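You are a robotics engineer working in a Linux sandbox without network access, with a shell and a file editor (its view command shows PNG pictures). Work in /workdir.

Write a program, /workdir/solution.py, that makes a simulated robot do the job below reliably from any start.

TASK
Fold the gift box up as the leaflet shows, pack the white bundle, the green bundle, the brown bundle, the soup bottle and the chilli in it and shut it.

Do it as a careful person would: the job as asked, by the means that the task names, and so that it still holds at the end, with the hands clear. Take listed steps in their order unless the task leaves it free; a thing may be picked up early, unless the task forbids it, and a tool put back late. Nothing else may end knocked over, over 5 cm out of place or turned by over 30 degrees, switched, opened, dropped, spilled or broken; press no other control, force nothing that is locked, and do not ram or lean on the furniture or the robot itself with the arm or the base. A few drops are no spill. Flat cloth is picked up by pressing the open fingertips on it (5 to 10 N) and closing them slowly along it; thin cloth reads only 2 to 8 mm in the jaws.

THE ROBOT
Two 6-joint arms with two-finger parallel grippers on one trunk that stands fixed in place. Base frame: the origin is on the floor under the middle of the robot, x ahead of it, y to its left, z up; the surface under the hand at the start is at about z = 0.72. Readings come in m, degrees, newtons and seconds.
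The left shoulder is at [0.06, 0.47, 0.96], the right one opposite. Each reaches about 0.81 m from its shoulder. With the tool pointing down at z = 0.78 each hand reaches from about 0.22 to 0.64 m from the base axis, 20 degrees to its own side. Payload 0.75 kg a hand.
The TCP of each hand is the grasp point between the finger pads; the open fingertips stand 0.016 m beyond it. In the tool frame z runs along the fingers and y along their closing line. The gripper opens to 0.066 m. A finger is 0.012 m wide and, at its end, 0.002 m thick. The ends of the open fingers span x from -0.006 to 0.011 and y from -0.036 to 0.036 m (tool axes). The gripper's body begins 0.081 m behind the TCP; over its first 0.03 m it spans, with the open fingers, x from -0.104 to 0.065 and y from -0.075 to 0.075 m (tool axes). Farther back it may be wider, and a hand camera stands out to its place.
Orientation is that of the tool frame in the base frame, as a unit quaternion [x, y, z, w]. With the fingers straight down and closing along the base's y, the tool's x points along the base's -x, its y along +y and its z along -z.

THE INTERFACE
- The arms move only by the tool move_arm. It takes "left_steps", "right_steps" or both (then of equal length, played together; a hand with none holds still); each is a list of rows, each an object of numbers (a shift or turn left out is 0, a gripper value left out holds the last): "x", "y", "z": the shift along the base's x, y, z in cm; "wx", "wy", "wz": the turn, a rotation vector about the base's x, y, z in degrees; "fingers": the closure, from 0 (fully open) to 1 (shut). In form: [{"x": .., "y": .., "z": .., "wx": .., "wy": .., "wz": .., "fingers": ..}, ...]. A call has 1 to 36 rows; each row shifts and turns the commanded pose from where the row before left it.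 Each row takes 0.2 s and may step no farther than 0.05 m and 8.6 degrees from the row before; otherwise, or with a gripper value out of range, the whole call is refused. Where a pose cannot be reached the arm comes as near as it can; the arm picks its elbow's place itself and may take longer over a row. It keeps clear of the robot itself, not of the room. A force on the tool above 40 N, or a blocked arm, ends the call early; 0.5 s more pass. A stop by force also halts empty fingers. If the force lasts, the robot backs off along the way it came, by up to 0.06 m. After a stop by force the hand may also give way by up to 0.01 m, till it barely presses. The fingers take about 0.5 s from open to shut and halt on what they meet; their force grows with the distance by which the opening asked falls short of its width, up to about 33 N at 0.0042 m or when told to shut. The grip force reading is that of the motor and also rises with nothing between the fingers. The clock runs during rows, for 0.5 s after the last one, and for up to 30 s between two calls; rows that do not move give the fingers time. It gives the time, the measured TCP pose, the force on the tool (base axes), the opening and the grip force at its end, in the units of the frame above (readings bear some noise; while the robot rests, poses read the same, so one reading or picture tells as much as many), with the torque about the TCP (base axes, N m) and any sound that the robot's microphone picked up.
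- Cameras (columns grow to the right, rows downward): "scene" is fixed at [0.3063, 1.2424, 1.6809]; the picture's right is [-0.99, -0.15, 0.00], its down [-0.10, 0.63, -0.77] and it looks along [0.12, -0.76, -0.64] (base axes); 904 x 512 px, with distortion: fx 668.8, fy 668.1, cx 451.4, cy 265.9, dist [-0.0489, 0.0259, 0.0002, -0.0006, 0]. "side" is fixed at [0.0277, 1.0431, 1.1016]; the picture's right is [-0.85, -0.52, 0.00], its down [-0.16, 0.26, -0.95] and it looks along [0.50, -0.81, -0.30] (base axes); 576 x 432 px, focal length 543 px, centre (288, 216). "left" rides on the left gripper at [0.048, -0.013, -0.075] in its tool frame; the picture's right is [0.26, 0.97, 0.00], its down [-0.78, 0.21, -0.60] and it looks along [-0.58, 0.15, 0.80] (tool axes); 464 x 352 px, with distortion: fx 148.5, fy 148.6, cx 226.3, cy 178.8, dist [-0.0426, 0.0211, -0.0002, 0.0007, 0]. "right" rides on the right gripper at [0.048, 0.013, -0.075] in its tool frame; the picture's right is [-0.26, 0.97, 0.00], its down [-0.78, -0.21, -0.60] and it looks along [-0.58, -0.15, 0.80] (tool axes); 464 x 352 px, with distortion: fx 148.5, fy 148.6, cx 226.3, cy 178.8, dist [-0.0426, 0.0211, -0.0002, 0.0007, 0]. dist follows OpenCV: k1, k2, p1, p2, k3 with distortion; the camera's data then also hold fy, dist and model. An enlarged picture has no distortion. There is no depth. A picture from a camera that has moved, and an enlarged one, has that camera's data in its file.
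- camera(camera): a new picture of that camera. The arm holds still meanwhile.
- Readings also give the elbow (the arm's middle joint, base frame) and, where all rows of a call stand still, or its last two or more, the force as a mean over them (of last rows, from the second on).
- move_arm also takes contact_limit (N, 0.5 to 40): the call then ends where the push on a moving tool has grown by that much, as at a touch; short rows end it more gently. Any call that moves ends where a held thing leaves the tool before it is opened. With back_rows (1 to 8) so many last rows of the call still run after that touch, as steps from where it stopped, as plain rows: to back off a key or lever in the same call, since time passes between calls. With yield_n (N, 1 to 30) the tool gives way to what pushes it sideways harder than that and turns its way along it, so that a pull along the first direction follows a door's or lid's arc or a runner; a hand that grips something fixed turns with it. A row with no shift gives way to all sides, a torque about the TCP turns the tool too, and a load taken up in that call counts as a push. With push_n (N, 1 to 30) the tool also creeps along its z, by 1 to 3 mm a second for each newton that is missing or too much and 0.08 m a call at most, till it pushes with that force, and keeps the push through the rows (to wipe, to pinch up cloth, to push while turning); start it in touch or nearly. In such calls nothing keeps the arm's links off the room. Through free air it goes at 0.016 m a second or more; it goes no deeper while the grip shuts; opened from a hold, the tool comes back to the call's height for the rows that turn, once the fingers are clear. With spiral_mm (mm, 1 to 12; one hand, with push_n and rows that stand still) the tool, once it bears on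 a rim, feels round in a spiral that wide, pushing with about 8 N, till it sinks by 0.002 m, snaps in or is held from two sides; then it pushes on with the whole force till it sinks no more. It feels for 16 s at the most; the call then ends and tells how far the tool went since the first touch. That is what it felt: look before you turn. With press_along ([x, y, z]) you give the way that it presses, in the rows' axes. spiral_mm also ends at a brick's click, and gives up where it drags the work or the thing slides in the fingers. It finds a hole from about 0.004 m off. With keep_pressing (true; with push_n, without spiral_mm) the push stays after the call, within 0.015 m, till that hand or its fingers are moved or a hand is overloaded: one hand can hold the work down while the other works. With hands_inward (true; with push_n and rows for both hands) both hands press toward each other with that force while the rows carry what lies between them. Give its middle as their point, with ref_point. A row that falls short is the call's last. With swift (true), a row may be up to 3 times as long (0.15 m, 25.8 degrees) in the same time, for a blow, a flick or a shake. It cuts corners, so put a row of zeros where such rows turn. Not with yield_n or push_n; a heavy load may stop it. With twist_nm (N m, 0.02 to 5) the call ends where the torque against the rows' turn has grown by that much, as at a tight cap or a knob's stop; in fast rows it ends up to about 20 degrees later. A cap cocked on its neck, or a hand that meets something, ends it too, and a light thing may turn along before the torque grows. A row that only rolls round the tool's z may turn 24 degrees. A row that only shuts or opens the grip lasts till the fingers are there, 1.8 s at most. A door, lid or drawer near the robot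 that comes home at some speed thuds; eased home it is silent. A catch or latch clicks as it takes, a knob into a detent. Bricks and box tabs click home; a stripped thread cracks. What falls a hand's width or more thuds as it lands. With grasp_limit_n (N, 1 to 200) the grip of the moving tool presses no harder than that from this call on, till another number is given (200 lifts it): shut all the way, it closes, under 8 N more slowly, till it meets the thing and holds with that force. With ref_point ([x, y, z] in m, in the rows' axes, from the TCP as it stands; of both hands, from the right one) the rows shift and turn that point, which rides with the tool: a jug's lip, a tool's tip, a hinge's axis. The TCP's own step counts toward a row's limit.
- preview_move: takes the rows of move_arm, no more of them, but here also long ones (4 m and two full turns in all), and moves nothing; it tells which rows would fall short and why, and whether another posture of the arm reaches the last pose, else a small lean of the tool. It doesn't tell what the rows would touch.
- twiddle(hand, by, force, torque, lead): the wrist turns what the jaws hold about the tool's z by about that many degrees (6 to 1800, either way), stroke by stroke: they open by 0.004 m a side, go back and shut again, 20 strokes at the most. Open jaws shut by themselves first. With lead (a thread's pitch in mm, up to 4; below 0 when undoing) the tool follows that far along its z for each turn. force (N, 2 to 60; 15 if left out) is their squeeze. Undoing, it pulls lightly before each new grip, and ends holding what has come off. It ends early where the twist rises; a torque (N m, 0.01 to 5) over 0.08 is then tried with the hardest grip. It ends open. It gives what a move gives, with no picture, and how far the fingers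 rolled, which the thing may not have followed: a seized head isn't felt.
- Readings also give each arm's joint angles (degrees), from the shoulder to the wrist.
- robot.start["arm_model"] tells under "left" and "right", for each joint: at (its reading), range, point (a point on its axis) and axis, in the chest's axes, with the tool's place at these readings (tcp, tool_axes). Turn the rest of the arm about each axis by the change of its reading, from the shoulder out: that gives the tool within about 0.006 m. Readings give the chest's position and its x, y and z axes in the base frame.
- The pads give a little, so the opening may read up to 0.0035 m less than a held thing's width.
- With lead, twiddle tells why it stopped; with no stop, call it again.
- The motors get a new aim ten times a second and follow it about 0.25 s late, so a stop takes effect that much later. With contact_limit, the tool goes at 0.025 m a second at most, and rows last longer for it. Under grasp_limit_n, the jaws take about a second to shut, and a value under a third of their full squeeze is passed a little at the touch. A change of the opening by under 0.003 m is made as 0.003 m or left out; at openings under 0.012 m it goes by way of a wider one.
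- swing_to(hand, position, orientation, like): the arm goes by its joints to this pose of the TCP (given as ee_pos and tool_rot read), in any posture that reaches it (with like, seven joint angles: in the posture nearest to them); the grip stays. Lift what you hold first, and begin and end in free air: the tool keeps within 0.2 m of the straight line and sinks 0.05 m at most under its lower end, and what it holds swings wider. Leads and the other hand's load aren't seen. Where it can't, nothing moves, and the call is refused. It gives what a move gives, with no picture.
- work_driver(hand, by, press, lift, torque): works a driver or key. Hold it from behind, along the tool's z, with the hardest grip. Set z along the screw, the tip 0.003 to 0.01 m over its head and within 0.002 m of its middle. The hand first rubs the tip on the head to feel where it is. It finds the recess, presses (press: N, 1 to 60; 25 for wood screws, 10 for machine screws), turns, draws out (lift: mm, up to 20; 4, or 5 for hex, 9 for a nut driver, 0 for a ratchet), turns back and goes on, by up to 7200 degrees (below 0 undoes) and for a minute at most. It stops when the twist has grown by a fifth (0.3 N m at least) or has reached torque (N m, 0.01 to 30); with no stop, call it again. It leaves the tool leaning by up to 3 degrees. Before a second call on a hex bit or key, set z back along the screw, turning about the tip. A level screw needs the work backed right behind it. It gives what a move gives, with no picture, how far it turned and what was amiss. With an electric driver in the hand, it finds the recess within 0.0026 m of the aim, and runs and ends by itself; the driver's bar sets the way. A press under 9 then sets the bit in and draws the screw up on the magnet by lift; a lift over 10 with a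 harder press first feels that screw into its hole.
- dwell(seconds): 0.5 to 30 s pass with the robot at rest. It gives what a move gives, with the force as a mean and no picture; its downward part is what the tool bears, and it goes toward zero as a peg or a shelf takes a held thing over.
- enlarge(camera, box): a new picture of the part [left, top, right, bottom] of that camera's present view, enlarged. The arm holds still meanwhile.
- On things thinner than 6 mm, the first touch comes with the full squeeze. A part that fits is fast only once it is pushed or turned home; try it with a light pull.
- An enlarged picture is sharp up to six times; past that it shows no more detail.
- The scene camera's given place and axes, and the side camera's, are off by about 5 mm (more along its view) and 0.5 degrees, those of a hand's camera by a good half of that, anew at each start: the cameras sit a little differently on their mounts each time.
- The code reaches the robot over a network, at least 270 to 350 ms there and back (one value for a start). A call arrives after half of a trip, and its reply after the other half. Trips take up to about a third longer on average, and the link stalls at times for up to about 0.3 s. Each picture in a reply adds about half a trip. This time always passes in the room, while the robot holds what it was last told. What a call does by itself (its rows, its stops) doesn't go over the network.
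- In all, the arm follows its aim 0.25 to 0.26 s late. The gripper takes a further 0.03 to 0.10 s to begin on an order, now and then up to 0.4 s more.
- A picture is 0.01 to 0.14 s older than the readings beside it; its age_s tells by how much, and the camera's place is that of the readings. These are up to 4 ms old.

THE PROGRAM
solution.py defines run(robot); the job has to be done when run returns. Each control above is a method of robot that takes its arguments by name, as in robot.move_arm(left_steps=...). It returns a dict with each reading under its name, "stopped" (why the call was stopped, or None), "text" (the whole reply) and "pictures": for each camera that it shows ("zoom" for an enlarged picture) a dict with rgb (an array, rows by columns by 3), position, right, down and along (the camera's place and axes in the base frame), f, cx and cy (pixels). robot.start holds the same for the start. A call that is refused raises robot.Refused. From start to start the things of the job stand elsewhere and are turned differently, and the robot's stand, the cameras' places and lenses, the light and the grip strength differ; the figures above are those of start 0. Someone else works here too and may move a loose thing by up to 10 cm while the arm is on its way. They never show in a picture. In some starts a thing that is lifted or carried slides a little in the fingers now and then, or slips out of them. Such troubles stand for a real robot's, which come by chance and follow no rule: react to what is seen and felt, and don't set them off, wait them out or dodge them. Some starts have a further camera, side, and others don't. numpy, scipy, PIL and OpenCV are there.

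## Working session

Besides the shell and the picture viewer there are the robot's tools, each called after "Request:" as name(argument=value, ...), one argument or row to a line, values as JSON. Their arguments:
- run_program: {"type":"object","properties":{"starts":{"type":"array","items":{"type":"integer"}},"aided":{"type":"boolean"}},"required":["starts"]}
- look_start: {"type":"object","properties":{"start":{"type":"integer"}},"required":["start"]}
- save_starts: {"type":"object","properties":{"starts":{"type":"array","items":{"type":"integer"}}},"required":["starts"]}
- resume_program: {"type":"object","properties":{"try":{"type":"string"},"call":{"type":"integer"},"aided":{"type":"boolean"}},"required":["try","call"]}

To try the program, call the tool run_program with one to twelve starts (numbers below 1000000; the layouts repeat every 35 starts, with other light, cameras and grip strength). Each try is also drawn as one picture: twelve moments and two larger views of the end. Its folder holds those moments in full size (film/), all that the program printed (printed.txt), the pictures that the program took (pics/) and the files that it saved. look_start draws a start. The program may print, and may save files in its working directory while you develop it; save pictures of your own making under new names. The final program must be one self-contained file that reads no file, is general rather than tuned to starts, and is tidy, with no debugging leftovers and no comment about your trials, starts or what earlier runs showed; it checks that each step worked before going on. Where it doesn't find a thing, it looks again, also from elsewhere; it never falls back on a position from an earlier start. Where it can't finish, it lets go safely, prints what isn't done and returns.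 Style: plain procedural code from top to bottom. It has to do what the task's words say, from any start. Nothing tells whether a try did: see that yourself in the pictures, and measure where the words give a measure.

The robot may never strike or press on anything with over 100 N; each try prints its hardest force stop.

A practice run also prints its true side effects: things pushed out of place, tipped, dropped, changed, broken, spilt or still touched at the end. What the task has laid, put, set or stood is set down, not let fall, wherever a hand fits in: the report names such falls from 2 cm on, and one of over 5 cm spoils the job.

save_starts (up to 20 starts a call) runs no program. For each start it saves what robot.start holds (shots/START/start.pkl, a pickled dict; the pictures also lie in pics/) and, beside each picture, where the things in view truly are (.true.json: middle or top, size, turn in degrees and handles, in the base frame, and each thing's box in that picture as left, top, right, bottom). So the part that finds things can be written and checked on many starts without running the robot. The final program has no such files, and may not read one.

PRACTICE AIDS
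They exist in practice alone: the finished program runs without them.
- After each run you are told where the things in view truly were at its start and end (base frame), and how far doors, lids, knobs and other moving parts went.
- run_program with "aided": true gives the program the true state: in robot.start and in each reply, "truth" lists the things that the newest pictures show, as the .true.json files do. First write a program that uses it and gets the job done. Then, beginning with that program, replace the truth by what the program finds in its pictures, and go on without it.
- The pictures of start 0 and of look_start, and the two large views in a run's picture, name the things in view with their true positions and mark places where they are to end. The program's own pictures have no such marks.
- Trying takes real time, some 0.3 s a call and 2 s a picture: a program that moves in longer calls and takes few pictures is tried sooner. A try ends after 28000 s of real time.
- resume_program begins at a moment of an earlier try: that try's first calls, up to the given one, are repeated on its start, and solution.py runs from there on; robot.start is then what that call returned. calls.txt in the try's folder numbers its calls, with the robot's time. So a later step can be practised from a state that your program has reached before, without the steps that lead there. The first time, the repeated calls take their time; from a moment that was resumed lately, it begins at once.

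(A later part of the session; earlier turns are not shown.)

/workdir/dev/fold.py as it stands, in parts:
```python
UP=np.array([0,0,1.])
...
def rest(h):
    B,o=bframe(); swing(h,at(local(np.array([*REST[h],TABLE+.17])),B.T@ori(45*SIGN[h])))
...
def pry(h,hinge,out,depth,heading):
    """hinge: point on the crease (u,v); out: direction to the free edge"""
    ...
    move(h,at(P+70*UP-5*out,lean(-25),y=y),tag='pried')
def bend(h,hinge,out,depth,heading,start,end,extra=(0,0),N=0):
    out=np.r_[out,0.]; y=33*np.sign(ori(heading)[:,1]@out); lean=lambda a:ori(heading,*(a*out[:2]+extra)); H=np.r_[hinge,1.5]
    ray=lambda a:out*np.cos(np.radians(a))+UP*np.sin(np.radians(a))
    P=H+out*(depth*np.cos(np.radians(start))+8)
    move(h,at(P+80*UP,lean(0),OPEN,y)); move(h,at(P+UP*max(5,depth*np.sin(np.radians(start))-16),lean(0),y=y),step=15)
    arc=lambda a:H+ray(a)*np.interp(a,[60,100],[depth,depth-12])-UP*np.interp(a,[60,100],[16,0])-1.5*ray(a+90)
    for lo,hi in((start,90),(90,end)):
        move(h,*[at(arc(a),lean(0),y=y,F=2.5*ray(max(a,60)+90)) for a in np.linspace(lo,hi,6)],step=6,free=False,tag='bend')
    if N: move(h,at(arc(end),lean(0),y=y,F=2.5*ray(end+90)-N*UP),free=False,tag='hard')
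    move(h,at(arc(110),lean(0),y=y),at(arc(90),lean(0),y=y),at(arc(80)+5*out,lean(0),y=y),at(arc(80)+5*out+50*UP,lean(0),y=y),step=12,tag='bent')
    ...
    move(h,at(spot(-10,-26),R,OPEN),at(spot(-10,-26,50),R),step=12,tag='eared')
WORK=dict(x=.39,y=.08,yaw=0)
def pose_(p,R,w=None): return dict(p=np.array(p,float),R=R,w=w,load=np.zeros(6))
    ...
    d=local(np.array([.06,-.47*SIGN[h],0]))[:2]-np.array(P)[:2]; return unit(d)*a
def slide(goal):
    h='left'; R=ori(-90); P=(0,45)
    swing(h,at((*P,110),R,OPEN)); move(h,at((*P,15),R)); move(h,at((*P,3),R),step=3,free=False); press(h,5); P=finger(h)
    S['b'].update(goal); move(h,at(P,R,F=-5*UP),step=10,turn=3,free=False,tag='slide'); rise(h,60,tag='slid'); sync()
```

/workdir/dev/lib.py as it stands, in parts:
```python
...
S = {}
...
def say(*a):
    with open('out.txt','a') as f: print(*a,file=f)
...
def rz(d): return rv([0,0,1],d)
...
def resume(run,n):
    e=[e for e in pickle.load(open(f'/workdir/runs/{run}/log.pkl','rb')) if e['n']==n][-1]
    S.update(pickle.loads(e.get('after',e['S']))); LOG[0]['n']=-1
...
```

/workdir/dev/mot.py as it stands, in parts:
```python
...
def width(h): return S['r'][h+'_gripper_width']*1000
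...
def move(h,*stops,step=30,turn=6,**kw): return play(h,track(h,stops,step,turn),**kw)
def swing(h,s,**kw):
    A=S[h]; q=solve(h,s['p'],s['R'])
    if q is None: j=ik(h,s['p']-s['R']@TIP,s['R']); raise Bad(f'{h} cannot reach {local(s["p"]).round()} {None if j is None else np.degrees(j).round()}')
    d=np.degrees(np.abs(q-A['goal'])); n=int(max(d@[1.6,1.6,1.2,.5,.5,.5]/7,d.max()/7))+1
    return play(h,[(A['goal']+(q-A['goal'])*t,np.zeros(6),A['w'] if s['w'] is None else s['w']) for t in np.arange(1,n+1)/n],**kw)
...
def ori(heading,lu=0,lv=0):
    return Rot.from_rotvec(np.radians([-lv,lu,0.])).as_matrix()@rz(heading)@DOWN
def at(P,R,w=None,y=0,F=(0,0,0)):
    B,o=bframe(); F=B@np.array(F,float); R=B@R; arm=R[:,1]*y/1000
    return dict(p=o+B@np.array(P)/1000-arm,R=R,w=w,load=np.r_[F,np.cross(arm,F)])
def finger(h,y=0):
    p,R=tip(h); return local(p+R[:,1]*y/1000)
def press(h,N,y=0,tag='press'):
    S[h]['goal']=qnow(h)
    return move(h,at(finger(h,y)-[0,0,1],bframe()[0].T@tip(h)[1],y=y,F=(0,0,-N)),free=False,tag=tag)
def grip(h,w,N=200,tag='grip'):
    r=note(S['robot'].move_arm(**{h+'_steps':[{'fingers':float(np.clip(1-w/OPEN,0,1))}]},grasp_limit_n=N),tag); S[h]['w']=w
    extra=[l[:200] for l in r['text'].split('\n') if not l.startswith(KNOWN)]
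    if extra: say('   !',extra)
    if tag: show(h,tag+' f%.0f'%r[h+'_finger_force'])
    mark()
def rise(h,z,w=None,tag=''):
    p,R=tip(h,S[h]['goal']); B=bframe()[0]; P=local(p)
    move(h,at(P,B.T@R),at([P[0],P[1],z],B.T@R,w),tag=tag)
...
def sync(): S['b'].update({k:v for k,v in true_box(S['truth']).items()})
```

```bash
cd /workdir/dev; python3 - <<'E'
s=open('fold.py').read()
a=s.index('def pry'); b=s.index('def bend')
s=s[:a]+'''def pry(h,hinge,out,depth,heading,N=10,lean0=3,turn=8,to=40):
    """hinge: point on the crease (u,v); out: direction to the free edge"""
    out=np.r_[out,0.]; y=-33*np.sign(ori(heading)[:,1]@out); lean=lambda a:ori(heading,*(a*out[:2]))
    P=np.r_[hinge,0]-out*(OPEN-depth-4)
    swing(h,at(P+90*UP,lean(0),OPEN,y)); move(h,at(P+25*UP,lean(lean0),y=y)); move(h,at(P+10*UP,lean(lean0),y=y),step=8)
    move(h,at(P+3*UP,lean(lean0),y=y),step=2,free=False); press(h,20,y,tag=''); P=finger(h,y); say('   pry',N,lean0,turn,'fingers',P.round(1),finger(h,-y).round(1))
    grip(h,0,N); y*=width(h)/OPEN
    move(h,*[at(P,lean(a),y=y,F=-26*UP) for a in np.linspace(lean0,-to,1+int(np.ceil((to+lean0)/turn)))[1:]],turn=turn+.01,free=False,tag='pry')
    grip(h,OPEN,tag='open')
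    move(h,at(P+3*UP,lean(-to),y=y),at(P+70*UP-5*out,lean(-25),y=y),tag='pried')
'''+s[b:]
a=s.index('def slide')
s=s[:a]+'''def slide(goal):
    h='left'; R=ori(-90); P=(0,108); b=S['b']
    swing(h,at((*P,110),R,OPEN)); move(h,at((*P,15),R)); move(h,at((*P,3),R),step=3,free=False); press(h,6); P=finger(h)
    a=np.array([b[k] for k in goal]); d=np.array(list(goal.values()))-a; detour=max(0,abs(d[2])*.004-abs(d[1]))/2; way=[]
    for t in(.5,1):
        b.update(zip(goal,a+d*t+[0,(t<1)*(detour+abs(d[1])/2*(detour>0)),0])); way.append(at(P,R,F=-6*UP))
    move(h,*way,step=10,turn=3,free=False,tag='slide'); rise(h,60,tag='slid'); sync()
'''
open('fold.py','w').write(s)
E
cat > e8.py <<'E'
def main(robot):
    resume('017_start9',17); sync()
    slide(WORK); slide(WORK)
    if S.get('dry'): S['truth']['gift box'].update(centre=[.39,.08,.72],yaw=0); sync()
    pry('left',(101.5,30),(1,0),53.5,-90,10,3,8); sync()
    pry('left',(-101.5,30),(-1,0),53.5,-90,10,3,4); sync()
    pry('left',(97,227),(1,0),45.5,-90,7,3,8); sync()
    pry('left',(-97,227),(-1,0),45.5,-90,13,3.6,8); sync()
    pry('left',(0,287.8),(0,1),45.2,0,10,3,8); sync(); rest('left')
    pry('right',(0,-141.5),(0,-1),51.8,0,10,3,8); sync()
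E
./mk fold.py e8.py; python3 dry.py 9 017_start9 17
```

```text
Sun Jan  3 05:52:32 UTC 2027Traceback (most recent call last):
  File "/workdir/dev/dry.py", line 28, in <module>
    G['S']['dry']=True; r=Dry(); G['run'](r); print('dry ok, t=%.0f'%r.r['t'])
                                 ~~~~~~~~^^^
  File "<string>", line 51, in run
  File "<string>", line 314, in main
  File "<string>", line 273, in pry
  File "<string>", line 226, in move
  File "<string>", line 203, in track
Bad: left cannot reach [126.  30.   8.] [ 38.  68.  36.   2.  78. -53.]
```

```bash
cd /workdir/dev; sed -i 's/WORK=dict(x=.39,y=.08,yaw=0)/WORK=dict(x=.39,y=.085,yaw=5)/' fold.py; sed -i 's/centre=\[.39,.08,.72\],yaw=0/centre=[.39,.085,.72],yaw=5/; s/(101.5,30)/(101.5,40)/; s/(-97,227)/(-97,205)/' e8.py; ./mk fold.py e8.py; python3 dry.py 9 017_start9 17
```

```text
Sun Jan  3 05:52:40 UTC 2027Traceback (most recent call last):
  File "/workdir/dev/dry.py", line 28, in <module>
    G['S']['dry']=True; r=Dry(); G['run'](r); print('dry ok, t=%.0f'%r.r['t'])
                                 ~~~~~~~~^^^
  File "<string>", line 51, in run
  File "<string>", line 319, in main
  File "<string>", line 276, in pry
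  File "<string>", line 226, in move
  File "<string>", line 203, in track
Bad: right cannot reach [  -0. -158.   15.] [ 55.  72.  31. -16.  97.  51.]
```

```bash
cd /workdir/dev; sed -i "s/pry('right',(0,-141.5),(0,-1),51.8,0,10,3,8)/pry('right',(-20,-141.5),(0,-1),51.8,0,10,3,8,25)/" e8.py; ./mk fold.py e8.py; python3 dry.py 9 017_start9 17
```

```text
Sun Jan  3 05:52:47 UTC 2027
dry ok, t=192
```

Request:
resume_program(
  try="017_start9",
  call=17,
  aided=true,
)

```text
start 9: the program ran to its end; ended at 152 s after 41 calls; force stops 0; side effects: none; picture: runs/018_start9/film.png
truly, at the start (base frame, m): gift box middle [0.399, 0.111, 0.721], turned 15.0 degrees; white bundle middle [0.467, -0.145, 0.73], turned -7.0 degrees; gift box inside top [0.398, 0.113, 0.723], turned 15.0 degrees; green bundle middle [0.341, -0.219, 0.73], turned -3.0 degrees; brown bundle middle [0.313, -0.306, 0.73], turned 2.0 degrees; soup bottle middle [0.552, -0.236, 0.732], turned 88.0 degrees; chilli middle [0.517, -0.355, 0.733], turned 4.0 degrees; gift box left front ear middle [0.303, -0.026, 0.721], turned to -0.0 degrees (shut 90.0, open 0.0); gift box left side middle [0.275, 0.078, 0.721], turned to 0.0 degrees (shut 90.0, open 0.0); gift box front wall middle [0.427, 0.007, 0.721], turned to -0.0 degrees (shut 90.0, open 0.0); gift box wall top middle [0.435, -0.022, 0.721], turned to -0.0 degrees (shut 90.0, open 0.0); gift box inner wall middle [0.442, -0.05, 0.721], turned to -0.0 degrees (shut 90.0, open 0.0); gift box left back ear middle [0.247, 0.182, 0.721], turned to 0.0 degrees (shut 90.0, open 0.0); gift box back wall middle [0.37, 0.216, 0.721], turned to -0.0 degrees (shut 90.0, open 0.0); gift box right front ear middle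 [0.55, 0.041, 0.721], turned to -0.0 degrees (shut 90.0, open 0.0); gift box right side middle [0.522, 0.145, 0.721], turned to 0.0 degrees (shut 90.0, open 0.0)
truly, at the end (base frame, m): gift box middle [0.406, 0.087, 0.722], turned 12.0 degrees; white bundle middle [0.36, -0.388, 0.73], turned -7.0 degrees; gift box inside top [0.406, 0.089, 0.723], turned 12.0 degrees; green bundle middle [0.341, -0.219, 0.73], turned -3.0 degrees; brown bundle middle [0.313, -0.306, 0.73], turned 2.0 degrees; soup bottle middle [0.552, -0.236, 0.732], turned 88.0 degrees; chilli middle [0.517, -0.355, 0.733], turned 4.0 degrees; gift box left lid wing middle [0.248, 0.274, 0.722], turned to 0.0 degrees (shut 90.0, open 0.0); gift box left back ear middle [0.26, 0.167, 0.73], turned to 0.0 degrees (shut 90.0, open 0.0); gift box lid middle [0.364, 0.294, 0.721], turned to 0.0 degrees (shut 90.0, open 0.0); gift box back wall middle [0.385, 0.193, 0.722], turned to -0.0 degrees (shut 90.0, open 0.0); gift box lid flap middle [0.344, 0.39, 0.722], turned to 0.1 degrees (shut 90.0, open 0.0); gift box left side middle [0.282, 0.061, 0.73], turned to 17.6 degrees (shut 90.0, open 0.0); gift box right lid wing middle [0.478, 0.321, 0.722], turned to 0.1 degrees (shut 90.0, open 0.0); gift box right back ear middle [0.51, 0.218, 0.722], turned to 0.1 degrees (shut 90.0, open 0.0); gift box left front ear middle [0.304, -0.044, 0.73], turned to 0.0 degrees (shut 90.0, open 0.0)
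truly, parts that move: gift box left front ear turns from 90 (shut) to 0 (open) degrees: -0 at the start, -0 to -0 on the way, 0 at the end; gift box left side turns from 90 (shut) to 0 (open) degrees: 0 at the start, 0 to 44.2 on the way, 17.6 at the end; gift box front wall turns from 90 (shut) to 0 (open) degrees: -0 at the start, -0 to 0.1 on the way, 0.1 at the end; gift box wall top turns from 90 (shut) to 0 (open) degrees: -0 at the start, -0 to -0 on the way, 0 at the end; gift box inner wall turns from 90 (shut) to 0 (open) degrees: -0 at the start, -0 to -0 on the way, -0 at the end; gift box left back ear turns from 90 (shut) to 0 (open) degrees: 0 at the start, 0 to 0 on the way, 0 at the end; gift box back wall turns from 90 (shut) to 0 (open) degrees: -0 at the start, -0.1 to 0.1 on the way, -0 at the end; gift box right front ear turns from 90 (shut) to 0 (open) degrees: -0 at the start, -0 to -0 on the way, 0 at the end
```

```bash
cd /workdir; dev/last 3 480
```

```text
/workdir/runs/018_start9
21 press L(-1 106 5.2) e(0 0 1) f(-0.1 0.1 -7) Fz8 w66  404 80 721 y12 t0 
22 slide L(-1 111 5.2) e(0 4 0) f(0.4 -1.4 -7) Fz10 w66  404 85 721 y12 t0 
23 slid L(0 106 60.3) e(1 -1 0) f(0.3 -0.5 -1) Fz-1 w66  405 84 722 y12 t0 
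27 press L(0 107 5.2) e(0 0 1) f(0.0 -0.1 -7) Fz10 w66  405 83 721 y12 t0 
28 slide L(2 112 5.2) e(1 5 0) f(0.4 -1.9 -7) Fz10 w66  403 87 721 y11 t0 
29 slid L(0 108 60.2) e(-1 1 0) f(0.1 -0.3 -0) Fz-2 w66  403 86 722 y10 t0 
   pry 10 3 8 fingers [95.2 39.1  4.6] [161.1  39.3   1.6]
35 grip f10 L(129 39 3.1) e(3 0 1) f(-0.5 0.2 -20) Fz24 w58  406 86 721 y10 t0 
36 pry L(110 41 15.0) e(-7 2 -8) f(-0.6 1.2 -18) Fz14 w28  405 86 721 y11 t0 
37 open f0 L(120 41 27.0) e(3 2 4) f(-3.1 2.2 -25) Fz8 w65  403 85 721 y11 t0 
38 pried L(117 40 86.0) e(1 1 -1) f(-0.9 0.7 0) Fz-2 w66  399 86 722 y11 t0 
   pry 10 3 4 fingers [-91.7  27.3   5.8] [-157.6   26.8    2.2]
44 grip f8 L(-128 27 3.6) e(-4 0 0) f(1.1 -1.0 -22) Fz27 w56  395 84 721 y11 t0 
45 pry L(-121 25 22.3) e(-8 -2 -2) f(1.2 2.0 -22) Fz33 w52  396 84 721 y11 t0 LS44
46 open f0 L(-124 24 26.7) e(-11 -3 3) f(1.4 2.5 -26) Fz8 w65  402 83 721 y11 t0 LS18
47 pried L(-113 27 87.9) e(-1 0 0) f(0.2 -0.4 -1) Fz-1 w66  406 86 722 y11 t0 
   pry 7 3 8 fingers [ 82.5 226.    4.8] [148.5 226.3   1.9]
53 grip f4 L(116 226 3.5) e(1 0 1) f(-0.9 0.4 -20) Fz28 w63  407 86 722 y11 t0 
54 pry L(98 226 16.5) e(-9 0 -8) f(-3.1 1.5 -10) Fz28 w35  407 87 722 y11 t0 
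   ! ["left hand out of reach, approached as far as the arm can: row 1 (row 1: the arm can't take that pose from this posture; short by 0.0 m and 4.0 degrees)"]
55 open f0 L(107 225 26.6) e(0 -1 2) f(-7.6 3.7 -16) Fz12 w64  407 86 722 y11 t0 
56 pried L(105 227 86.2) e(-1 1 -2) f(-12.4 7.4 5) Fz-3 w66  406 87 722 y12 t0 
   ! ["left hand out of reach, approached as far as the arm can: row 4 (row 4: the arm would meet the robot's body; short by 0.011 m and 1.0 degrees)"]
58  L(-114 205 34.1) e(0 0 11) f(3.1 -3.5 -33) Fz2 w66   
ion.py", line 273, in pry
    swing(h,at(P+90*UP,lean(0),OPEN,y)); move(h,at(P+25*UP,lean(lean0),y=y)); move(h,at(P+10*UP,lean(lean0),y=y),step=8)
                                         ~~~~^^^^^^^^^^^^^^^^^^^^^^^^^^^^^^^
  File "solution.py", line 226, in move
    def move(h,*stops,step=30,turn=6,**kw): return play(h,track(h,stops,step,turn),**kw)
                                                   ~~~~^^^^^^^^^^^^^^^^^^^^^^^^^^^^^^^^^
  File "solution.py", line 222, in play
    if r['stopped'] or 'out of reach' in r['text']: show(h,tag); forget(h); raise Bad('stopped')
                                                                            ^^^^^^^^^^^^^^^^^^^^
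<run_path>.Bad: stopped
```

```bash
cd /workdir/dev; cat > e8.py <<'E'
def diag(n,hinge,out,depth,heading,N,lean0,A,gap=4,angs=(0,3,6,6,6,9,12,15,18,22,26,30)):
    h='left'; out=np.r_[out,0.]; y=-33*np.sign(ori(heading)[:,1]@out); lean=lambda a:ori(heading,*(a*out[:2])); sync()
    P=np.r_[hinge,0]-out*(OPEN-depth-gap); H=np.r_[hinge,0]
    swing(h,at(P+90*UP,lean(0),OPEN,y)); move(h,at(P+25*UP,lean(lean0),y=y)); move(h,at(P+10*UP,lean(lean0),y=y),step=8)
    move(h,at(P+3*UP,lean(lean0),y=y),step=2,free=False); say(n,N,lean0,A,'touch',finger(h,y)[2].round(1),finger(h,-y)[2].round(1)); press(h,20,y,tag=''); P=finger(h,y)
    def log(t):
        sync(); a=np.radians(S['b'][n]); k=np.sign(y)*width(h)/2; i=finger(h,k)-H; o=finger(h,-k)-H; d=o-UP*(i[2]-1)
        say('  ',t,'ang %.1f w %.1f f %.1f inner %.1f %.1f outer along %.1f across %.2f'%(S['b'][n],width(h),S['r'][h+'_finger_force'],i@out,i[2],d@out*np.cos(a)+d[2]*np.sin(a),-d@out*np.sin(a)+d[2]*np.cos(a)))
    log('press'); grip(h,0,N,tag=''); y*=width(h)/OPEN; log('grip'); P=finger(h,y)
    for a in angs:
        move(h,at(P,lean(-a),y=y,F=-24*UP-A*out),turn=3,free=False); log(a)
        if width(h)<depth-10: break
    move(h,at(P+30*UP,lean(-a),OPEN,y=y),at(P+70*UP,lean(0),y=y)); log('end')
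def main(robot):
    resume('017_start9',17); sync()
    diag('right side',(101.5,40),(1,0),53.5,-90,10,3,0)
    diag('left side',(-101.5,0),(-1,0),53.5,-90,8,2.5,6)
    diag('right wing',(97,227),(1,0),45.5,-90,8,3,3,10,(0,3,6,9,12,15,18,22,26))
    diag('flap',(30,287.8),(0,1),45.2,0,12,3,0,14,(0,3,6,9,12,15,18,22,26))
E
./mk fold.py e8.py; python3 dry.py 9 017_start9 17
```

```text
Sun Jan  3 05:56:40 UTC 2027
dry ok, t=177
```

Request:
resume_program(
  try="017_start9",
  call=17,
  aided=true,
)

```text
start 9: the program ran to its end; ended at 170 s after 54 calls; force stops 0; side effects: none; picture: runs/019_start9/film.png
truly, at the start (base frame, m): gift box middle [0.399, 0.111, 0.721], turned 15.0 degrees; white bundle middle [0.467, -0.145, 0.73], turned -7.0 degrees; gift box inside top [0.398, 0.113, 0.723], turned 15.0 degrees; green bundle middle [0.341, -0.219, 0.73], turned -3.0 degrees; brown bundle middle [0.313, -0.306, 0.73], turned 2.0 degrees; soup bottle middle [0.552, -0.236, 0.732], turned 88.0 degrees; chilli middle [0.517, -0.355, 0.733], turned 4.0 degrees; gift box left front ear middle [0.303, -0.026, 0.721], turned to -0.0 degrees (shut 90.0, open 0.0); gift box left side middle [0.275, 0.078, 0.721], turned to 0.0 degrees (shut 90.0, open 0.0); gift box front wall middle [0.427, 0.007, 0.721], turned to -0.0 degrees (shut 90.0, open 0.0); gift box wall top middle [0.435, -0.022, 0.721], turned to -0.0 degrees (shut 90.0, open 0.0); gift box inner wall middle [0.442, -0.05, 0.721], turned to -0.0 degrees (shut 90.0, open 0.0); gift box left back ear middle [0.247, 0.182, 0.721], turned to 0.0 degrees (shut 90.0, open 0.0); gift box back wall middle [0.37, 0.216, 0.721], turned to -0.0 degrees (shut 90.0, open 0.0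); gift box right front ear middle [0.55, 0.041, 0.721], turned to -0.0 degrees (shut 90.0, open 0.0); gift box right side middle [0.522, 0.145, 0.721], turned to 0.0 degrees (shut 90.0, open 0.0)
truly, at the end (base frame, m): gift box middle [0.426, 0.107, 0.722], turned 15.0 degrees; white bundle middle [0.36, -0.388, 0.73], turned -7.0 degrees; gift box inside top [0.425, 0.109, 0.723], turned 15.0 degrees; green bundle middle [0.341, -0.219, 0.73], turned -3.0 degrees; brown bundle middle [0.313, -0.306, 0.73], turned 2.0 degrees; soup bottle middle [0.552, -0.236, 0.732], turned 88.0 degrees; chilli middle [0.517, -0.355, 0.733], turned 4.0 degrees; gift box lid flap middle [0.344, 0.406, 0.721], turned to -0.0 degrees (shut 90.0, open 0.0); gift box lid middle [0.37, 0.311, 0.721], turned to 0.0 degrees (shut 90.0, open 0.0); gift box right lid wing middle [0.482, 0.345, 0.722], turned to 0.1 degrees (shut 90.0, open 0.0); gift box left lid wing middle [0.256, 0.283, 0.722], turned to 0.0 degrees (shut 90.0, open 0.0); gift box back wall middle [0.397, 0.211, 0.721], turned to -0.0 degrees (shut 90.0, open 0.0); gift box right back ear middle [0.521, 0.244, 0.725], turned to 0.0 degrees (shut 90.0, open 0.0); gift box left back ear middle [0.274, 0.177, 0.722], turned to 0.0 degrees (shut 90.0, open 0.0); gift box right side middle [0.549, 0.141, 0.725], turned to 7.7 degrees (shut 90.0, open 0.0); gift box left side middle [0.302, 0.073, 0.722], turned to 0.1 degrees (shut 90.0, open 0.0)
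truly, parts that move: gift box left front ear turns from 90 (shut) to 0 (open) degrees: -0 at the start, -0 to 0.1 on the way, 0.1 at the end; gift box left side turns from 90 (shut) to 0 (open) degrees: 0 at the start, 0 to 10 on the way, 0.1 at the end; gift box front wall turns from 90 (shut) to 0 (open) degrees: -0 at the start, -0 to 0.1 on the way, 0 at the end; gift box wall top turns from 90 (shut) to 0 (open) degrees: -0 at the start, -0 to -0 on the way, -0 at the end; gift box inner wall turns from 90 (shut) to 0 (open) degrees: -0 at the start, -0 to -0 on the way, -0 at the end; gift box left back ear turns from 90 (shut) to 0 (open) degrees: 0 at the start, 0 to 0 on the way, 0 at the end; gift box back wall turns from 90 (shut) to 0 (open) degrees: -0 at the start, -0 to -0 on the way, -0 at the end; gift box right front ear turns from 90 (shut) to 0 (open) degrees: -0 at the start, -0 to -0 on the way, -0 at the end
```

```bash
cd /workdir; dev/last 3 480
```

```text
/workdir/runs/019_start9
right side 10 3 0 touch 5.2 1.8
   press ang 0.0 w 65.0 f 0.1 inner -5.4 4.4 outer along 59.6 across -1.79
   grip ang 0.0 w 59.3 f 8.8 inner -4.7 4.5 outer along 54.5 across -1.68
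   0 ang 2.9 w 59.3 f 8.4 inner -5.3 4.4 outer along 54.0 across -1.83
   3 ang 6.3 w 59.3 f 8.1 inner -5.3 4.7 outer along 54.1 across -1.97
   6 ang 9.7 w 58.9 f 7.8 inner -5.0 4.8 outer along 54.0 across -2.06
   6 ang 10.0 w 58.9 f 10.0 inner -5.0 4.9 outer along 54.0 across -2.10
   6 ang 9.9 w 58.9 f 9.6 inner -5.1 4.9 outer along 53.9 across -2.00
   9 ang 13.2 w 58.9 f 9.2 inner -5.4 4.9 outer along 53.7 across -2.11
   12 ang 16.4 w 58.5 f 8.3 inner -5.6 5.0 outer along 53.3 across -2.02
   15 ang 19.7 w 58.5 f 7.4 inner -5.6 5.1 outer along 53.3 across -1.89
   18 ang 22.8 w 58.1 f 8.6 inner -5.7 5.3 outer along 53.0 across -1.75
   22 ang 26.9 w 56.6 f 6.4 inner -4.5 5.6 outer along 52.8 across -2.16
   26 ang 7.7 w 35.3 f 0.0 inner -0.3 5.3 outer along 33.5 across 11.81
   end ang 7.7 w 66.1 f 0.0 inner -8.2 74.2 outer along 57.6 across -6.35
left side 8 2.5 6 touch 5.1 1.9
   press ang 0.0 w 65.7 f 0.0 inner -9.6 4.9 outer along 56.0 across -2.00
   grip ang 0.0 w 60.4 f 8.9 inner -9.7 4.9 outer along 50.6 across -1.91
   0 ang 3.4 w 60.4 f 8.4 inner -10.0 5.1 outer along 50.3 across -1.96
   3 ang 6.9 w 60.0 f 7.8 inner -9.1 4.9 outer along 50.9 across -1.93
   6 ang 9.8 w 59.7 f 6.3 inner -9.4 5.0 outer along 50.4 across -1.61
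   6 ang 10.0 w 59.7 f 6.6 inner -8.7 4.9 outer along 51.1 across -1.62
   6 ang 9.6 w 59.3 f 5.3 inner -8.9 5.0 outer along 50.5 across -1.24
   9 ang 0.0 w 42.9 f 0.0 inner -7.5 5.3 outer along 34.9 across 7.62
   end ang 0.1 w 65.7 f 0.0 inner -3.0 74.2 outer along 62.7 across 1.29
right wing 8 3 3 touch 5.7 2.1
   press ang 0.0 w 63.8 f 0.0 inner -7.5 5.0 outer along 56.2 across -2.13
   grip ang 0.1 w 60.4 f 6.1 inner -5.8 4.9 outer along 54.6 across -1.83
   0 ang 0.0 w 52.1 f 7.5 inner -6.4 4.9 outer along 45.7 across 1.00
   3 ang 2.8 w 51.7 f 6.9 inner -6.4 5.0 outer along 45.4 across 0.90
   6 ang 6.5 w 51.7 f 6.5 inner -6.5 5.0 outer along 45.4 across 0.73
   9 ang 10.0 w 51.7 f 6.0 inner -6.6 5.1 outer along 45.4 across 0.58
   12 ang 0.1 w 24.3 f 1.5 inner -6.1 5.1 outer along 17.8 across 5.28
   end ang 0.1 w 66.1 f 0.0 inner -3.2 74.3 outer along 62.9 across 1.01
flap 12 3 0 touch 5.9 2.1
   press ang 0.1 w 66.1 f 0.1 inner -8.2 6.0 outer along 57.8 across -2.95
   grip ang 0.1 w 40.3 f 8.4 inner 2.4 4.8 outer along 42.6 across -1.44
   0 ang 3.1 w 40.3 f 10.0 inner 2.2 5.0 outer along 42.5 across -1.50
   3 ang 6.0 w 40.3 f 9.6 inner 2.4 5.3 outer along 42.7 across -1.62
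   6 ang 8.8 w 40.3 f 10.1 inner 2.2 5.5 outer along 42.6 across -1.55
   9 ang 0.0 w 24.3 f 0.2 inner 2.2 5.4 outer along 26.2 across 4.54
   end ang -0.0 w 66.1 f 0.2 inner -16.6 74.6 outer along 49.5 across 0.96
```

```bash
cd /workdir/dev; cat > e8.py <<'E'
def diag(n,hinge,out,depth,heading,ws,angs,lean0=3,h='left'):
    out=np.r_[out,0.]; k=-np.sign(ori(heading)[:,1]@out); lean=lambda a:ori(heading,*(a*out[:2])); sync()
    w=depth+12.5; y=k*w/2; P=np.r_[hinge,0]-out*9; H=np.r_[hinge,0]
    swing(h,at(P+90*UP,lean(0),w,y)); move(h,at(P+25*UP,lean(lean0),y=y)); move(h,at(P+10*UP,lean(lean0),y=y),step=8)
    move(h,at(P+3*UP,lean(lean0),y=y),step=2,free=False); say(n,ws,'touch',finger(h,y)[2].round(1),finger(h,-y)[2].round(1)); press(h,20,y,tag=''); P=finger(h,y)
    def log(t):
        sync(); a=np.radians(S['b'][n]); k=np.sign(y)*width(h)/2; i=finger(h,k)-H; o=finger(h,-k)-H; d=o-UP*(i[2]-1)
        say('  ',t,'ang %.1f w %.1f f %.1f Fz %.0f inner %.1f %.1f outer %.1f %.2f'%(S['b'][n],width(h),S['r'][h+'_finger_force'],S['r'][h+'_contact_force'][2],i@out,i[2],d@out*np.cos(a)+d[2]*np.sin(a),-d@out*np.sin(a)+d[2]*np.cos(a)))
    log('press'); grip(h,depth+ws[0],tag=''); y=k*width(h)/2; log('grip'); P=finger(h,y)
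    for a,w in zip(angs,ws):
        move(h,at(P,lean(-a),y=y,F=-26*UP),turn=3,free=False); log(a)
        if a!=angs[-1] and ws[angs.index(a)+1]!=w: grip(h,depth+ws[angs.index(a)+1],tag=''); log('grip')
    move(h,at(P+30*UP,lean(-a),OPEN,y=y),at(P+70*UP,lean(0),y=y)); log('end')
def scrub(P,d,N,yaws):
    h='left'; R=ori(-90); sync(); b=S['b']; say('scrub',P,d,N)
    swing(h,at((*P,80),R,OPEN)); move(h,at((*P,15),R)); move(h,at((*P,3),R),step=3,free=False); press(h,N); P=finger(h); say(finger(h,33)[2],finger(h,-33)[2])
    for i,a in enumerate(yaws):
        move(h,at(P+np.r_[d,0]*(1-i%2),rz(a)@R,F=-N*UP),step=10,turn=3,free=False,tag='scrub %d'%a)
    rise(h,60,tag='slid'); sync()
def main(robot):
    resume('017_start9',17); sync()
    scrub((0,108),(0,60),14,(-3,-6,-9,-12))
    scrub((0,108),(0,60),6,(3,6,9,12))
    diag('right side',(101.5,40),(1,0),53.5,-90,(4.5,4.5,1.4,1.4),(8,17,26,35))
    diag('left side',(-101.5,0),(-1,0),53.5,-90,(4.5,4.5,1.4,1.4),(8,17,26,35))
    diag('right wing',(97,227),(1,0),45.5,-90,(2,2,2),(8,17,26))
    diag('flap',(30,287.8),(0,1),45.2,0,(3,3,3,3),(8,17,26,35))
E
./mk fold.py e8.py; python3 dry.py 9 017_start9 17
```

```text
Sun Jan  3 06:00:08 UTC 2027
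dry ok, t=185
```

Request:
resume_program(
  try="017_start9",
  call=17,
  aided=true,
)

```text
start 9: the program ran to its end; ended at 93 s after 19 calls; force stops 0; side effects: none; picture: runs/020_start9/film.png
truly, at the start (base frame, m): gift box middle [0.399, 0.111, 0.721], turned 15.0 degrees; white bundle middle [0.467, -0.145, 0.73], turned -7.0 degrees; gift box inside top [0.398, 0.113, 0.723], turned 15.0 degrees; green bundle middle [0.341, -0.219, 0.73], turned -3.0 degrees; brown bundle middle [0.313, -0.306, 0.73], turned 2.0 degrees; soup bottle middle [0.552, -0.236, 0.732], turned 88.0 degrees; chilli middle [0.517, -0.355, 0.733], turned 4.0 degrees; gift box left front ear middle [0.303, -0.026, 0.721], turned to -0.0 degrees (shut 90.0, open 0.0); gift box left side middle [0.275, 0.078, 0.721], turned to 0.0 degrees (shut 90.0, open 0.0); gift box front wall middle [0.427, 0.007, 0.721], turned to -0.0 degrees (shut 90.0, open 0.0); gift box wall top middle [0.435, -0.022, 0.721], turned to -0.0 degrees (shut 90.0, open 0.0); gift box inner wall middle [0.442, -0.05, 0.721], turned to -0.0 degrees (shut 90.0, open 0.0); gift box left back ear middle [0.247, 0.182, 0.721], turned to 0.0 degrees (shut 90.0, open 0.0); gift box back wall middle [0.37, 0.216, 0.721], turned to -0.0 degrees (shut 90.0, open 0.0); gift box right front ear middle [0.55, 0.041, 0.721], turned to -0.0 degrees (shut 90.0, open 0.0); gift box right side middle [0.522, 0.145, 0.721], turned to 0.0 degrees (shut 90.0, open 0.0)
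truly, at the end (base frame, m): gift box middle [0.41, 0.059, 0.722], turned 4.0 degrees; white bundle middle [0.36, -0.388, 0.73], turned -7.0 degrees; gift box inside top [0.41, 0.06, 0.723], turned 4.0 degrees; green bundle middle [0.341, -0.219, 0.73], turned -3.0 degrees; brown bundle middle [0.313, -0.306, 0.73], turned 2.0 degrees; soup bottle middle [0.552, -0.236, 0.732], turned 88.0 degrees; chilli middle [0.517, -0.355, 0.733], turned 4.0 degrees; gift box right side middle [0.538, 0.067, 0.722], turned to 0.0 degrees (shut 90.0, open 0.0); gift box right back ear middle [0.531, 0.175, 0.722], turned to 0.0 degrees (shut 90.0, open 0.0); gift box back wall middle [0.403, 0.167, 0.722], turned to -0.0 degrees (shut 90.0, open 0.0); gift box right front ear middle [0.545, -0.04, 0.722], turned to 0.0 degrees (shut 90.0, open 0.0); gift box right lid wing middle [0.513, 0.281, 0.722], turned to 0.1 degrees (shut 90.0, open 0.0); leaflet middle [0.743, 0.067, 0.853], turned -81.0 degrees; gift box front wall middle [0.418, -0.049, 0.722], turned to -0.0 degrees (shut 90.0, open 0.0); gift box lid middle [0.396, 0.269, 0.721], turned to 0.0 degrees (shut 90.0, open 0.0); gift box wall top middle [0.42, -0.079, 0.721], turned to 0.0 degrees (shut 90.0, open 0.0)
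truly, parts that move: gift box left front ear turns from 90 (shut) to 0 (open) degrees: -0 at the start, -0 to -0 on the way, 0 at the end; gift box left side turns from 90 (shut) to 0 (open) degrees: 0 at the start, 0 to 0 on the way, 0 at the end; gift box front wall turns from 90 (shut) to 0 (open) degrees: -0 at the start, -0 to -0 on the way, -0 at the end; gift box wall top turns from 90 (shut) to 0 (open) degrees: -0 at the start, -0 to -0 on the way, 0 at the end; gift box inner wall turns from 90 (shut) to 0 (open) degrees: -0 at the start, -0 to -0 on the way, -0 at the end; gift box left back ear turns from 90 (shut) to 0 (open) degrees: 0 at the start, 0 to 0 on the way, 0 at the end; gift box back wall turns from 90 (shut) to 0 (open) degrees: -0 at the start, -0 to -0 on the way, -0 at the end; gift box right front ear turns from 90 (shut) to 0 (open) degrees: -0 at the start, -0 to -0 on the way, 0 at the end
```

```bash
cd /workdir; dev/last 3 480
```

```text
/workdir/runs/020_start9
scrub (0, 108) (0, 60) 14
21 press L(0 106 5.0) e(0 0 1) f(0.2 -0.3 -15) Fz19 w66  404 81 721 y12 t0 
4.992344003710846 4.925870091970207
22 scrub -3 L(-2 163 5.1) e(-2 -4 0) f(0.3 1.2 -14) Fz7 w66  385 123 721 y7 t0 
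23 scrub -6 L(10 119 5.1) e(10 12 0) f(-1.6 -3.2 -15) Fz20 w66  400 84 722 y5 t0 
24 scrub -9 L(-2 161 5.2) e(-2 -5 0) f(0.1 1.7 -13) Fz8 w66  380 116 722 y3 t0 
25 scrub -12 L(11 118 5.1) e(11 12 0) f(-1.8 -3.2 -15) Fz20 w66  397 77 722 y2 t0 
26 slid L(0 107 59.0) e(0 0 -1) f(-0.1 0.1 1) Fz-1 w66  395 72 722 y1 t0 
scrub (0, 108) (0, 60) 6
30 press L(1 108 5.1) e(1 0 1) f(0.0 -0.0 -7) Fz9 w66   
5.089764627902116 5.156095152747731
31 scrub 3 L(-1 165 5.0) e(-1 -2 -0) f(0.4 0.6 -6) Fz1 w66  399 108 722 y3 t0 
32 scrub 6 L(5 114 5.0) e(4 6 -0) f(-0.5 -1.7 -7) Fz8 w66  405 68 722 y2 t0 
33 scrub 9 L(0 164 5.2) e(-1 -3 0) f(0.4 0.6 -6) Fz2 w66  405 100 722 y4 t0 
34 scrub 12 L(5 115 4.8) e(4 7 -0) f(-1.0 -1.3 -6) Fz9 w66  411 61 722 y4 t0 
35 slid L(2 108 60.6) e(1 0 1) f(-0.1 -0.2 -1) Fz-2 w66  410 59 722 y4 t0 
n(lean0),y=y),step=8)
                                      ~~~~^^^^^^^^^^^^^^^^^^^^^^^^^^^^^^^
  File "solution.py", line 226, in move
    def move(h,*stops,step=30,turn=6,**kw): return play(h,track(h,stops,step,turn),**kw)
                                                          ~~~~~^^^^^^^^^^^^^^^^^^^
  File "solution.py", line 203, in track
    if q is None: j=ik(h,P-Q@TIP,Q); raise Bad(f'{h} cannot reach {local(P).round()} {None if j is None else np.degrees(j).round()}')
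                                     ^^^^^^^^^^^^^^^^^^^^^^^^^^^^^^^^^^^^^^^^^^^^^^^^^^^^^^^^^^^^^^^^^^^^^^^^^^^^^^^^^^^^^^^^^^^^^^^^
<run_path>.Bad: left cannot reach [125.  40.  68.] [ 37.  68.  25.   1.  88. -49.]
```

```bash
cd /workdir/dev; sed -i '/^    scrub(/d' e8.py; ./mk fold.py e8.py; python3 dry.py 9 017_start9 17
```

```text
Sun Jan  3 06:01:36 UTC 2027
dry ok, t=145
```

Request:
resume_program(
  try="017_start9",
  call=17,
  aided=true,
)

```text
start 9: the program ran to its end; ended at 144 s after 45 calls; force stops 0; side effects: none; picture: runs/021_start9/film.png
truly, at the start (base frame, m): gift box middle [0.399, 0.111, 0.721], turned 15.0 degrees; white bundle middle [0.467, -0.145, 0.73], turned -7.0 degrees; gift box inside top [0.398, 0.113, 0.723], turned 15.0 degrees; green bundle middle [0.341, -0.219, 0.73], turned -3.0 degrees; brown bundle middle [0.313, -0.306, 0.73], turned 2.0 degrees; soup bottle middle [0.552, -0.236, 0.732], turned 88.0 degrees; chilli middle [0.517, -0.355, 0.733], turned 4.0 degrees; gift box left front ear middle [0.303, -0.026, 0.721], turned to -0.0 degrees (shut 90.0, open 0.0); gift box left side middle [0.275, 0.078, 0.721], turned to 0.0 degrees (shut 90.0, open 0.0); gift box front wall middle [0.427, 0.007, 0.721], turned to -0.0 degrees (shut 90.0, open 0.0); gift box wall top middle [0.435, -0.022, 0.721], turned to -0.0 degrees (shut 90.0, open 0.0); gift box inner wall middle [0.442, -0.05, 0.721], turned to -0.0 degrees (shut 90.0, open 0.0); gift box left back ear middle [0.247, 0.182, 0.721], turned to 0.0 degrees (shut 90.0, open 0.0); gift box back wall middle [0.37, 0.216, 0.721], turned to -0.0 degrees (shut 90.0, open 0.0); gift box right front ear middle [0.55, 0.041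, 0.721], turned to -0.0 degrees (shut 90.0, open 0.0); gift box right side middle [0.522, 0.145, 0.721], turned to 0.0 degrees (shut 90.0, open 0.0)
truly, at the end (base frame, m): gift box middle [0.397, 0.082, 0.722], turned 13.0 degrees; white bundle middle [0.36, -0.388, 0.73], turned -7.0 degrees; gift box inside top [0.397, 0.083, 0.723], turned 13.0 degrees; green bundle middle [0.341, -0.219, 0.73], turned -3.0 degrees; brown bundle middle [0.313, -0.306, 0.73], turned 2.0 degrees; soup bottle middle [0.552, -0.236, 0.732], turned 88.0 degrees; chilli middle [0.517, -0.355, 0.733], turned 4.0 degrees; gift box lid flap middle [0.329, 0.384, 0.724], turned to 6.3 degrees (shut 90.0, open 0.0); gift box lid middle [0.35, 0.288, 0.721], turned to 0.0 degrees (shut 90.0, open 0.0); gift box right lid wing middle [0.464, 0.317, 0.723], turned to 3.2 degrees (shut 90.0, open 0.0); gift box left lid wing middle [0.235, 0.265, 0.722], turned to 0.0 degrees (shut 90.0, open 0.0); gift box back wall middle [0.373, 0.187, 0.722], turned to -0.0 degrees (shut 90.0, open 0.0); gift box right back ear middle [0.498, 0.215, 0.722], turned to 0.0 degrees (shut 90.0, open 0.0); gift box left back ear middle [0.249, 0.158, 0.722], turned to 0.0 degrees (shut 90.0, open 0.0); gift box right side middle [0.522, 0.11, 0.722], turned to 0.8 degrees (shut 90.0, open 0.0); gift box inner wall middle [0.434, -0.082, 0.722], turned to -0.0 degrees (shut 90.0, open 0.0)
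truly, parts that move: gift box left front ear turns from 90 (shut) to 0 (open) degrees: -0 at the start, -0 to -0 on the way, 0 at the end; gift box left side turns from 90 (shut) to 0 (open) degrees: 0 at the start, 0 to 1.3 on the way, 1.2 at the end; gift box front wall turns from 90 (shut) to 0 (open) degrees: -0 at the start, -0 to -0 on the way, 0 at the end; gift box wall top turns from 90 (shut) to 0 (open) degrees: -0 at the start, -0 to -0 on the way, 0 at the end; gift box inner wall turns from 90 (shut) to 0 (open) degrees: -0 at the start, -0 to -0 on the way, -0 at the end; gift box left back ear turns from 90 (shut) to 0 (open) degrees: 0 at the start, 0 to 0 on the way, 0 at the end; gift box back wall turns from 90 (shut) to 0 (open) degrees: -0 at the start, -0 to -0 on the way, -0 at the end; gift box right front ear turns from 90 (shut) to 0 (open) degrees: -0 at the start, -0 to -0 on the way, 0 at the end
```

```bash
cd /workdir; dev/last 3 480
```

```text
/workdir/runs/021_start9
right side (4.5, 4.5, 1.4, 1.4) touch 5.1 1.7
   press ang 0.0 w 64.2 f 0.1 Fz 26 inner -6.8 4.6 outer 57.3 -2.17
   grip ang 0.0 w 59.3 f 2.8 Fz 25 inner -5.2 4.4 outer 54.0 -1.81
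   8 ang 0.8 w 57.8 f 0.0 Fz 18 inner -5.4 4.7 outer 52.0 8.02
   17 ang 0.8 w 57.4 f 0.1 Fz 18 inner -5.6 5.4 outer 49.7 16.58
   grip ang 0.8 w 53.6 f 0.1 Fz 19 inner -5.5 5.0 outer 46.1 15.53
   26 ang 0.8 w 53.2 f 0.0 Fz 20 inner -5.6 5.5 outer 42.9 23.09
   35 ang 0.8 w 52.8 f 0.1 Fz 23 inner -5.8 5.5 outer 38.1 30.42
   end ang 0.8 w 66.1 f 0.0 Fz 0 inner -3.0 74.2 outer 63.1 0.26
left side (4.5, 4.5, 1.4, 1.4) touch 5.5 1.9
   press ang 0.0 w 65.7 f 0.1 Fz 25 inner -9.9 5.3 outer 55.7 -2.45
   grip ang 0.0 w 58.5 f 2.6 Fz 27 inner -6.7 5.1 outer 51.7 -1.90
   8 ang 1.3 w 57.0 f 0.1 Fz 27 inner -6.8 5.4 outer 49.8 7.84
   17 ang 1.3 w 56.2 f 0.0 Fz 29 inner -6.8 5.1 outer 47.3 16.30
   grip ang 1.3 w 56.2 f 0.0 Fz 29 inner -6.8 5.1 outer 47.2 16.49
   26 ang 1.3 w 55.5 f 0.0 Fz 30 inner -7.0 5.4 outer 43.5 24.10
   35 ang 1.3 w 54.7 f 0.1 Fz 32 inner -7.4 5.5 outer 38.4 31.13
   end ang 1.3 w 66.1 f 0.1 Fz -1 inner -8.1 74.0 outer 58.0 -0.13
right wing (2, 2, 2) touch 5.4 2.2
   press ang 0.0 w 56.2 f 0.1 Fz 28 inner -6.3 4.8 outer 49.9 -1.87
   grip ang 0.0 w 51.7 f 13.0 Fz 26 inner -4.8 4.7 outer 46.8 -1.68
   8 ang 12.6 w 50.9 f 11.7 Fz 19 inner -5.1 5.3 outer 46.0 -2.17
   17 ang 3.2 w 46.7 f 0.0 Fz 22 inner -5.0 5.3 outer 40.5 12.15
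   26 ang 3.2 w 46.4 f 0.0 Fz 26 inner -5.4 5.6 outer 37.5 19.11
   end ang 3.2 w 65.7 f 0.1 Fz 0 inner -2.7 73.8 outer 63.0 -2.15
flap (3, 3, 3, 3) touch 5.1 2.2
   press ang 0.1 w 57.4 f 0.0 Fz 24 inner -7.4 5.0 outer 49.9 -1.92
   grip ang 0.1 w 50.2 f 6.1 Fz 23 inner -6.9 5.3 outer 43.3 -1.61
   8 ang 12.2 w 49.8 f 5.1 Fz 26 inner -6.9 4.9 outer 43.1 -1.37
   17 ang 21.6 w 49.0 f 2.6 Fz 30 inner -6.6 5.4 outer 43.1 -0.95
   26 ang 6.3 w 46.0 f 0.0 Fz 32 inner -6.5 5.5 outer 37.2 16.52
   35 ang 6.3 w 44.8 f 0.1 Fz 35 inner -6.8 5.8 outer 33.2 22.22
   end ang 6.3 w 65.7 f 0.0 Fz -0 inner -10.1 74.4 outer 55.4 -4.80
```

```bash
cd /workdir/dev; cat > e8.py <<'E'
def diag(n,hinge,out,depth,heading,N,angs,lean0=3,h='left'):
    out=np.r_[out,0.]; k=-np.sign(ori(heading)[:,1]@out); lean=lambda a:ori(heading,*(a*out[:2])); sync()
    w=depth+12.5; y=k*w/2; P=np.r_[hinge,0]-out*9; H=np.r_[hinge,0]
    swing(h,at(P+90*UP,lean(0),w,y)); move(h,at(P+25*UP,lean(lean0),y=y)); move(h,at(P+10*UP,lean(lean0),y=y),step=8)
    move(h,at(P+3*UP,lean(lean0),y=y),step=2,free=False); say(n,N); press(h,20,y,tag=''); P=finger(h,y)
    def log(t):
        sync(); a=np.radians(S['b'][n]); k=np.sign(y)*width(h)/2; i=finger(h,k)-H; o=finger(h,-k)-H; d=o-UP*(i[2]-1)
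        say('  ',t,'ang %.1f w %.1f f %.1f Fz %.0f inner %.1f %.1f outer %.1f %.2f'%(S['b'][n],width(h),S['r'][h+'_finger_force'],S['r'][h+'_contact_force'][2],i@out,i[2],d@out*np.cos(a)+d[2]*np.sin(a),-d@out*np.sin(a)+d[2]*np.cos(a)))
    grip(h,0,10,tag=''); y=k*width(h)/2; log('grip'); P=finger(h,y)
    move(h,at(P,lean(-4),y=y,F=-24*UP),turn=3,free=False); log('lift'); grip(h,w,10,tag=''); y=k*width(h)/2; log('open')
    move(h,at(P,lean(lean0),y=y,F=-20*UP),turn=3,free=False); grip(h,0,N,tag=''); y=k*width(h)/2; log('grip'); P=finger(h,y)
    for a in angs:
        move(h,at(P,lean(-a),y=y,F=-24*UP),turn=3,free=False); log(a)
        if width(h)<depth-12: break
    move(h,at(P+30*UP,lean(-a),OPEN,y=y),at(P+70*UP,lean(0),y=y)); log('end')
def main(robot):
    resume('017_start9',17); sync()
    diag('right side',(101.5,40),(1,0),53.5,-90,10,(12,24,32,40))
    diag('left side',(-101.5,0),(-1,0),53.5,-90,12,(12,24,32,40))
    diag('right wing',(97,227),(1,0),45.5,-90,10,(12,20,26))
    diag('flap',(30,287.8),(0,1),45.2,0,8,(12,24,32,40))
E
./mk fold.py e8.py; python3 dry.py 9 017_start9 17
```

```text
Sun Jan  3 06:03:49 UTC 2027
dry ok, t=168
```

Request:
resume_program(
  try="017_start9",
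  call=17,
  aided=true,
)

```text
start 9: the program ran to its end; ended at 201 s after 56 calls; force stops 1, the hardest at 40 N; side effects: gift box lid is still touched; picture: runs/022_start9/film.png
truly, at the start (base frame, m): gift box middle [0.399, 0.111, 0.721], turned 15.0 degrees; white bundle middle [0.467, -0.145, 0.73], turned -7.0 degrees; gift box inside top [0.398, 0.113, 0.723], turned 15.0 degrees; green bundle middle [0.341, -0.219, 0.73], turned -3.0 degrees; brown bundle middle [0.313, -0.306, 0.73], turned 2.0 degrees; soup bottle middle [0.552, -0.236, 0.732], turned 88.0 degrees; chilli middle [0.517, -0.355, 0.733], turned 4.0 degrees; gift box left front ear middle [0.303, -0.026, 0.721], turned to -0.0 degrees (shut 90.0, open 0.0); gift box left side middle [0.275, 0.078, 0.721], turned to 0.0 degrees (shut 90.0, open 0.0); gift box front wall middle [0.427, 0.007, 0.721], turned to -0.0 degrees (shut 90.0, open 0.0); gift box wall top middle [0.435, -0.022, 0.721], turned to -0.0 degrees (shut 90.0, open 0.0); gift box inner wall middle [0.442, -0.05, 0.721], turned to -0.0 degrees (shut 90.0, open 0.0); gift box left back ear middle [0.247, 0.182, 0.721], turned to 0.0 degrees (shut 90.0, open 0.0); gift box back wall middle [0.37, 0.216, 0.721], turned to -0.0 degrees (shut 90.0, open 0.0); gift box right front ear middle [0.55, 0.041, 0.721], turned to -0.0 degrees (shut 90.0, open 0.0); gift box right side middle [0.522, 0.145, 0.721], turned to 0.0 degrees (shut 90.0, open 0.0)
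truly, at the end (base frame, m): gift box middle [0.398, 0.09, 0.722], turned 13.0 degrees; white bundle middle [0.36, -0.388, 0.73], turned -7.0 degrees; gift box inside top [0.397, 0.092, 0.723], turned 13.0 degrees; green bundle middle [0.341, -0.219, 0.73], turned -3.0 degrees; brown bundle middle [0.313, -0.306, 0.73], turned 2.0 degrees; soup bottle middle [0.552, -0.236, 0.732], turned 88.0 degrees; chilli middle [0.517, -0.355, 0.733], turned 4.0 degrees; gift box lid flap middle [0.328, 0.391, 0.728], turned to 17.5 degrees (shut 90.0, open 0.0); gift box lid middle [0.35, 0.296, 0.721], turned to 0.0 degrees (shut 90.0, open 0.0); gift box right lid wing middle [0.463, 0.326, 0.722], turned to 0.5 degrees (shut 90.0, open 0.0); gift box left lid wing middle [0.235, 0.272, 0.722], turned to 0.0 degrees (shut 90.0, open 0.0); gift box back wall middle [0.373, 0.195, 0.722], turned to -0.0 degrees (shut 90.0, open 0.0); gift box right back ear middle [0.497, 0.224, 0.727], turned to 0.0 degrees (shut 90.0, open 0.0); gift box left back ear middle [0.25, 0.166, 0.73], turned to 0.0 degrees (shut 90.0, open 0.0); gift box right side middle [0.522, 0.119, 0.727], turned to 11.4 degrees (shut 90.0, open 0.0); gift box left side middle [0.274, 0.061, 0.73], turned to 17.7 degrees (shut 90.0, open 0.0)
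truly, parts that move: gift box left front ear turns from 90 (shut) to 0 (open) degrees: -0 at the start, -0 to -0 on the way, 0 at the end; gift box left side turns from 90 (shut) to 0 (open) degrees: 0 at the start, 0 to 42.2 on the way, 17.7 at the end; gift box front wall turns from 90 (shut) to 0 (open) degrees: -0 at the start, -0 to 0.1 on the way, 0 at the end; gift box wall top turns from 90 (shut) to 0 (open) degrees: -0 at the start, -0 to -0 on the way, -0 at the end; gift box inner wall turns from 90 (shut) to 0 (open) degrees: -0 at the start, -0 to -0 on the way, -0 at the end; gift box left back ear turns from 90 (shut) to 0 (open) degrees: 0 at the start, 0 to 0 on the way, 0 at the end; gift box back wall turns from 90 (shut) to 0 (open) degrees: -0 at the start, -0 to 0.1 on the way, -0 at the end; gift box right front ear turns from 90 (shut) to 0 (open) degrees: -0 at the start, -0 to -0 on the way, 0 at the end
```

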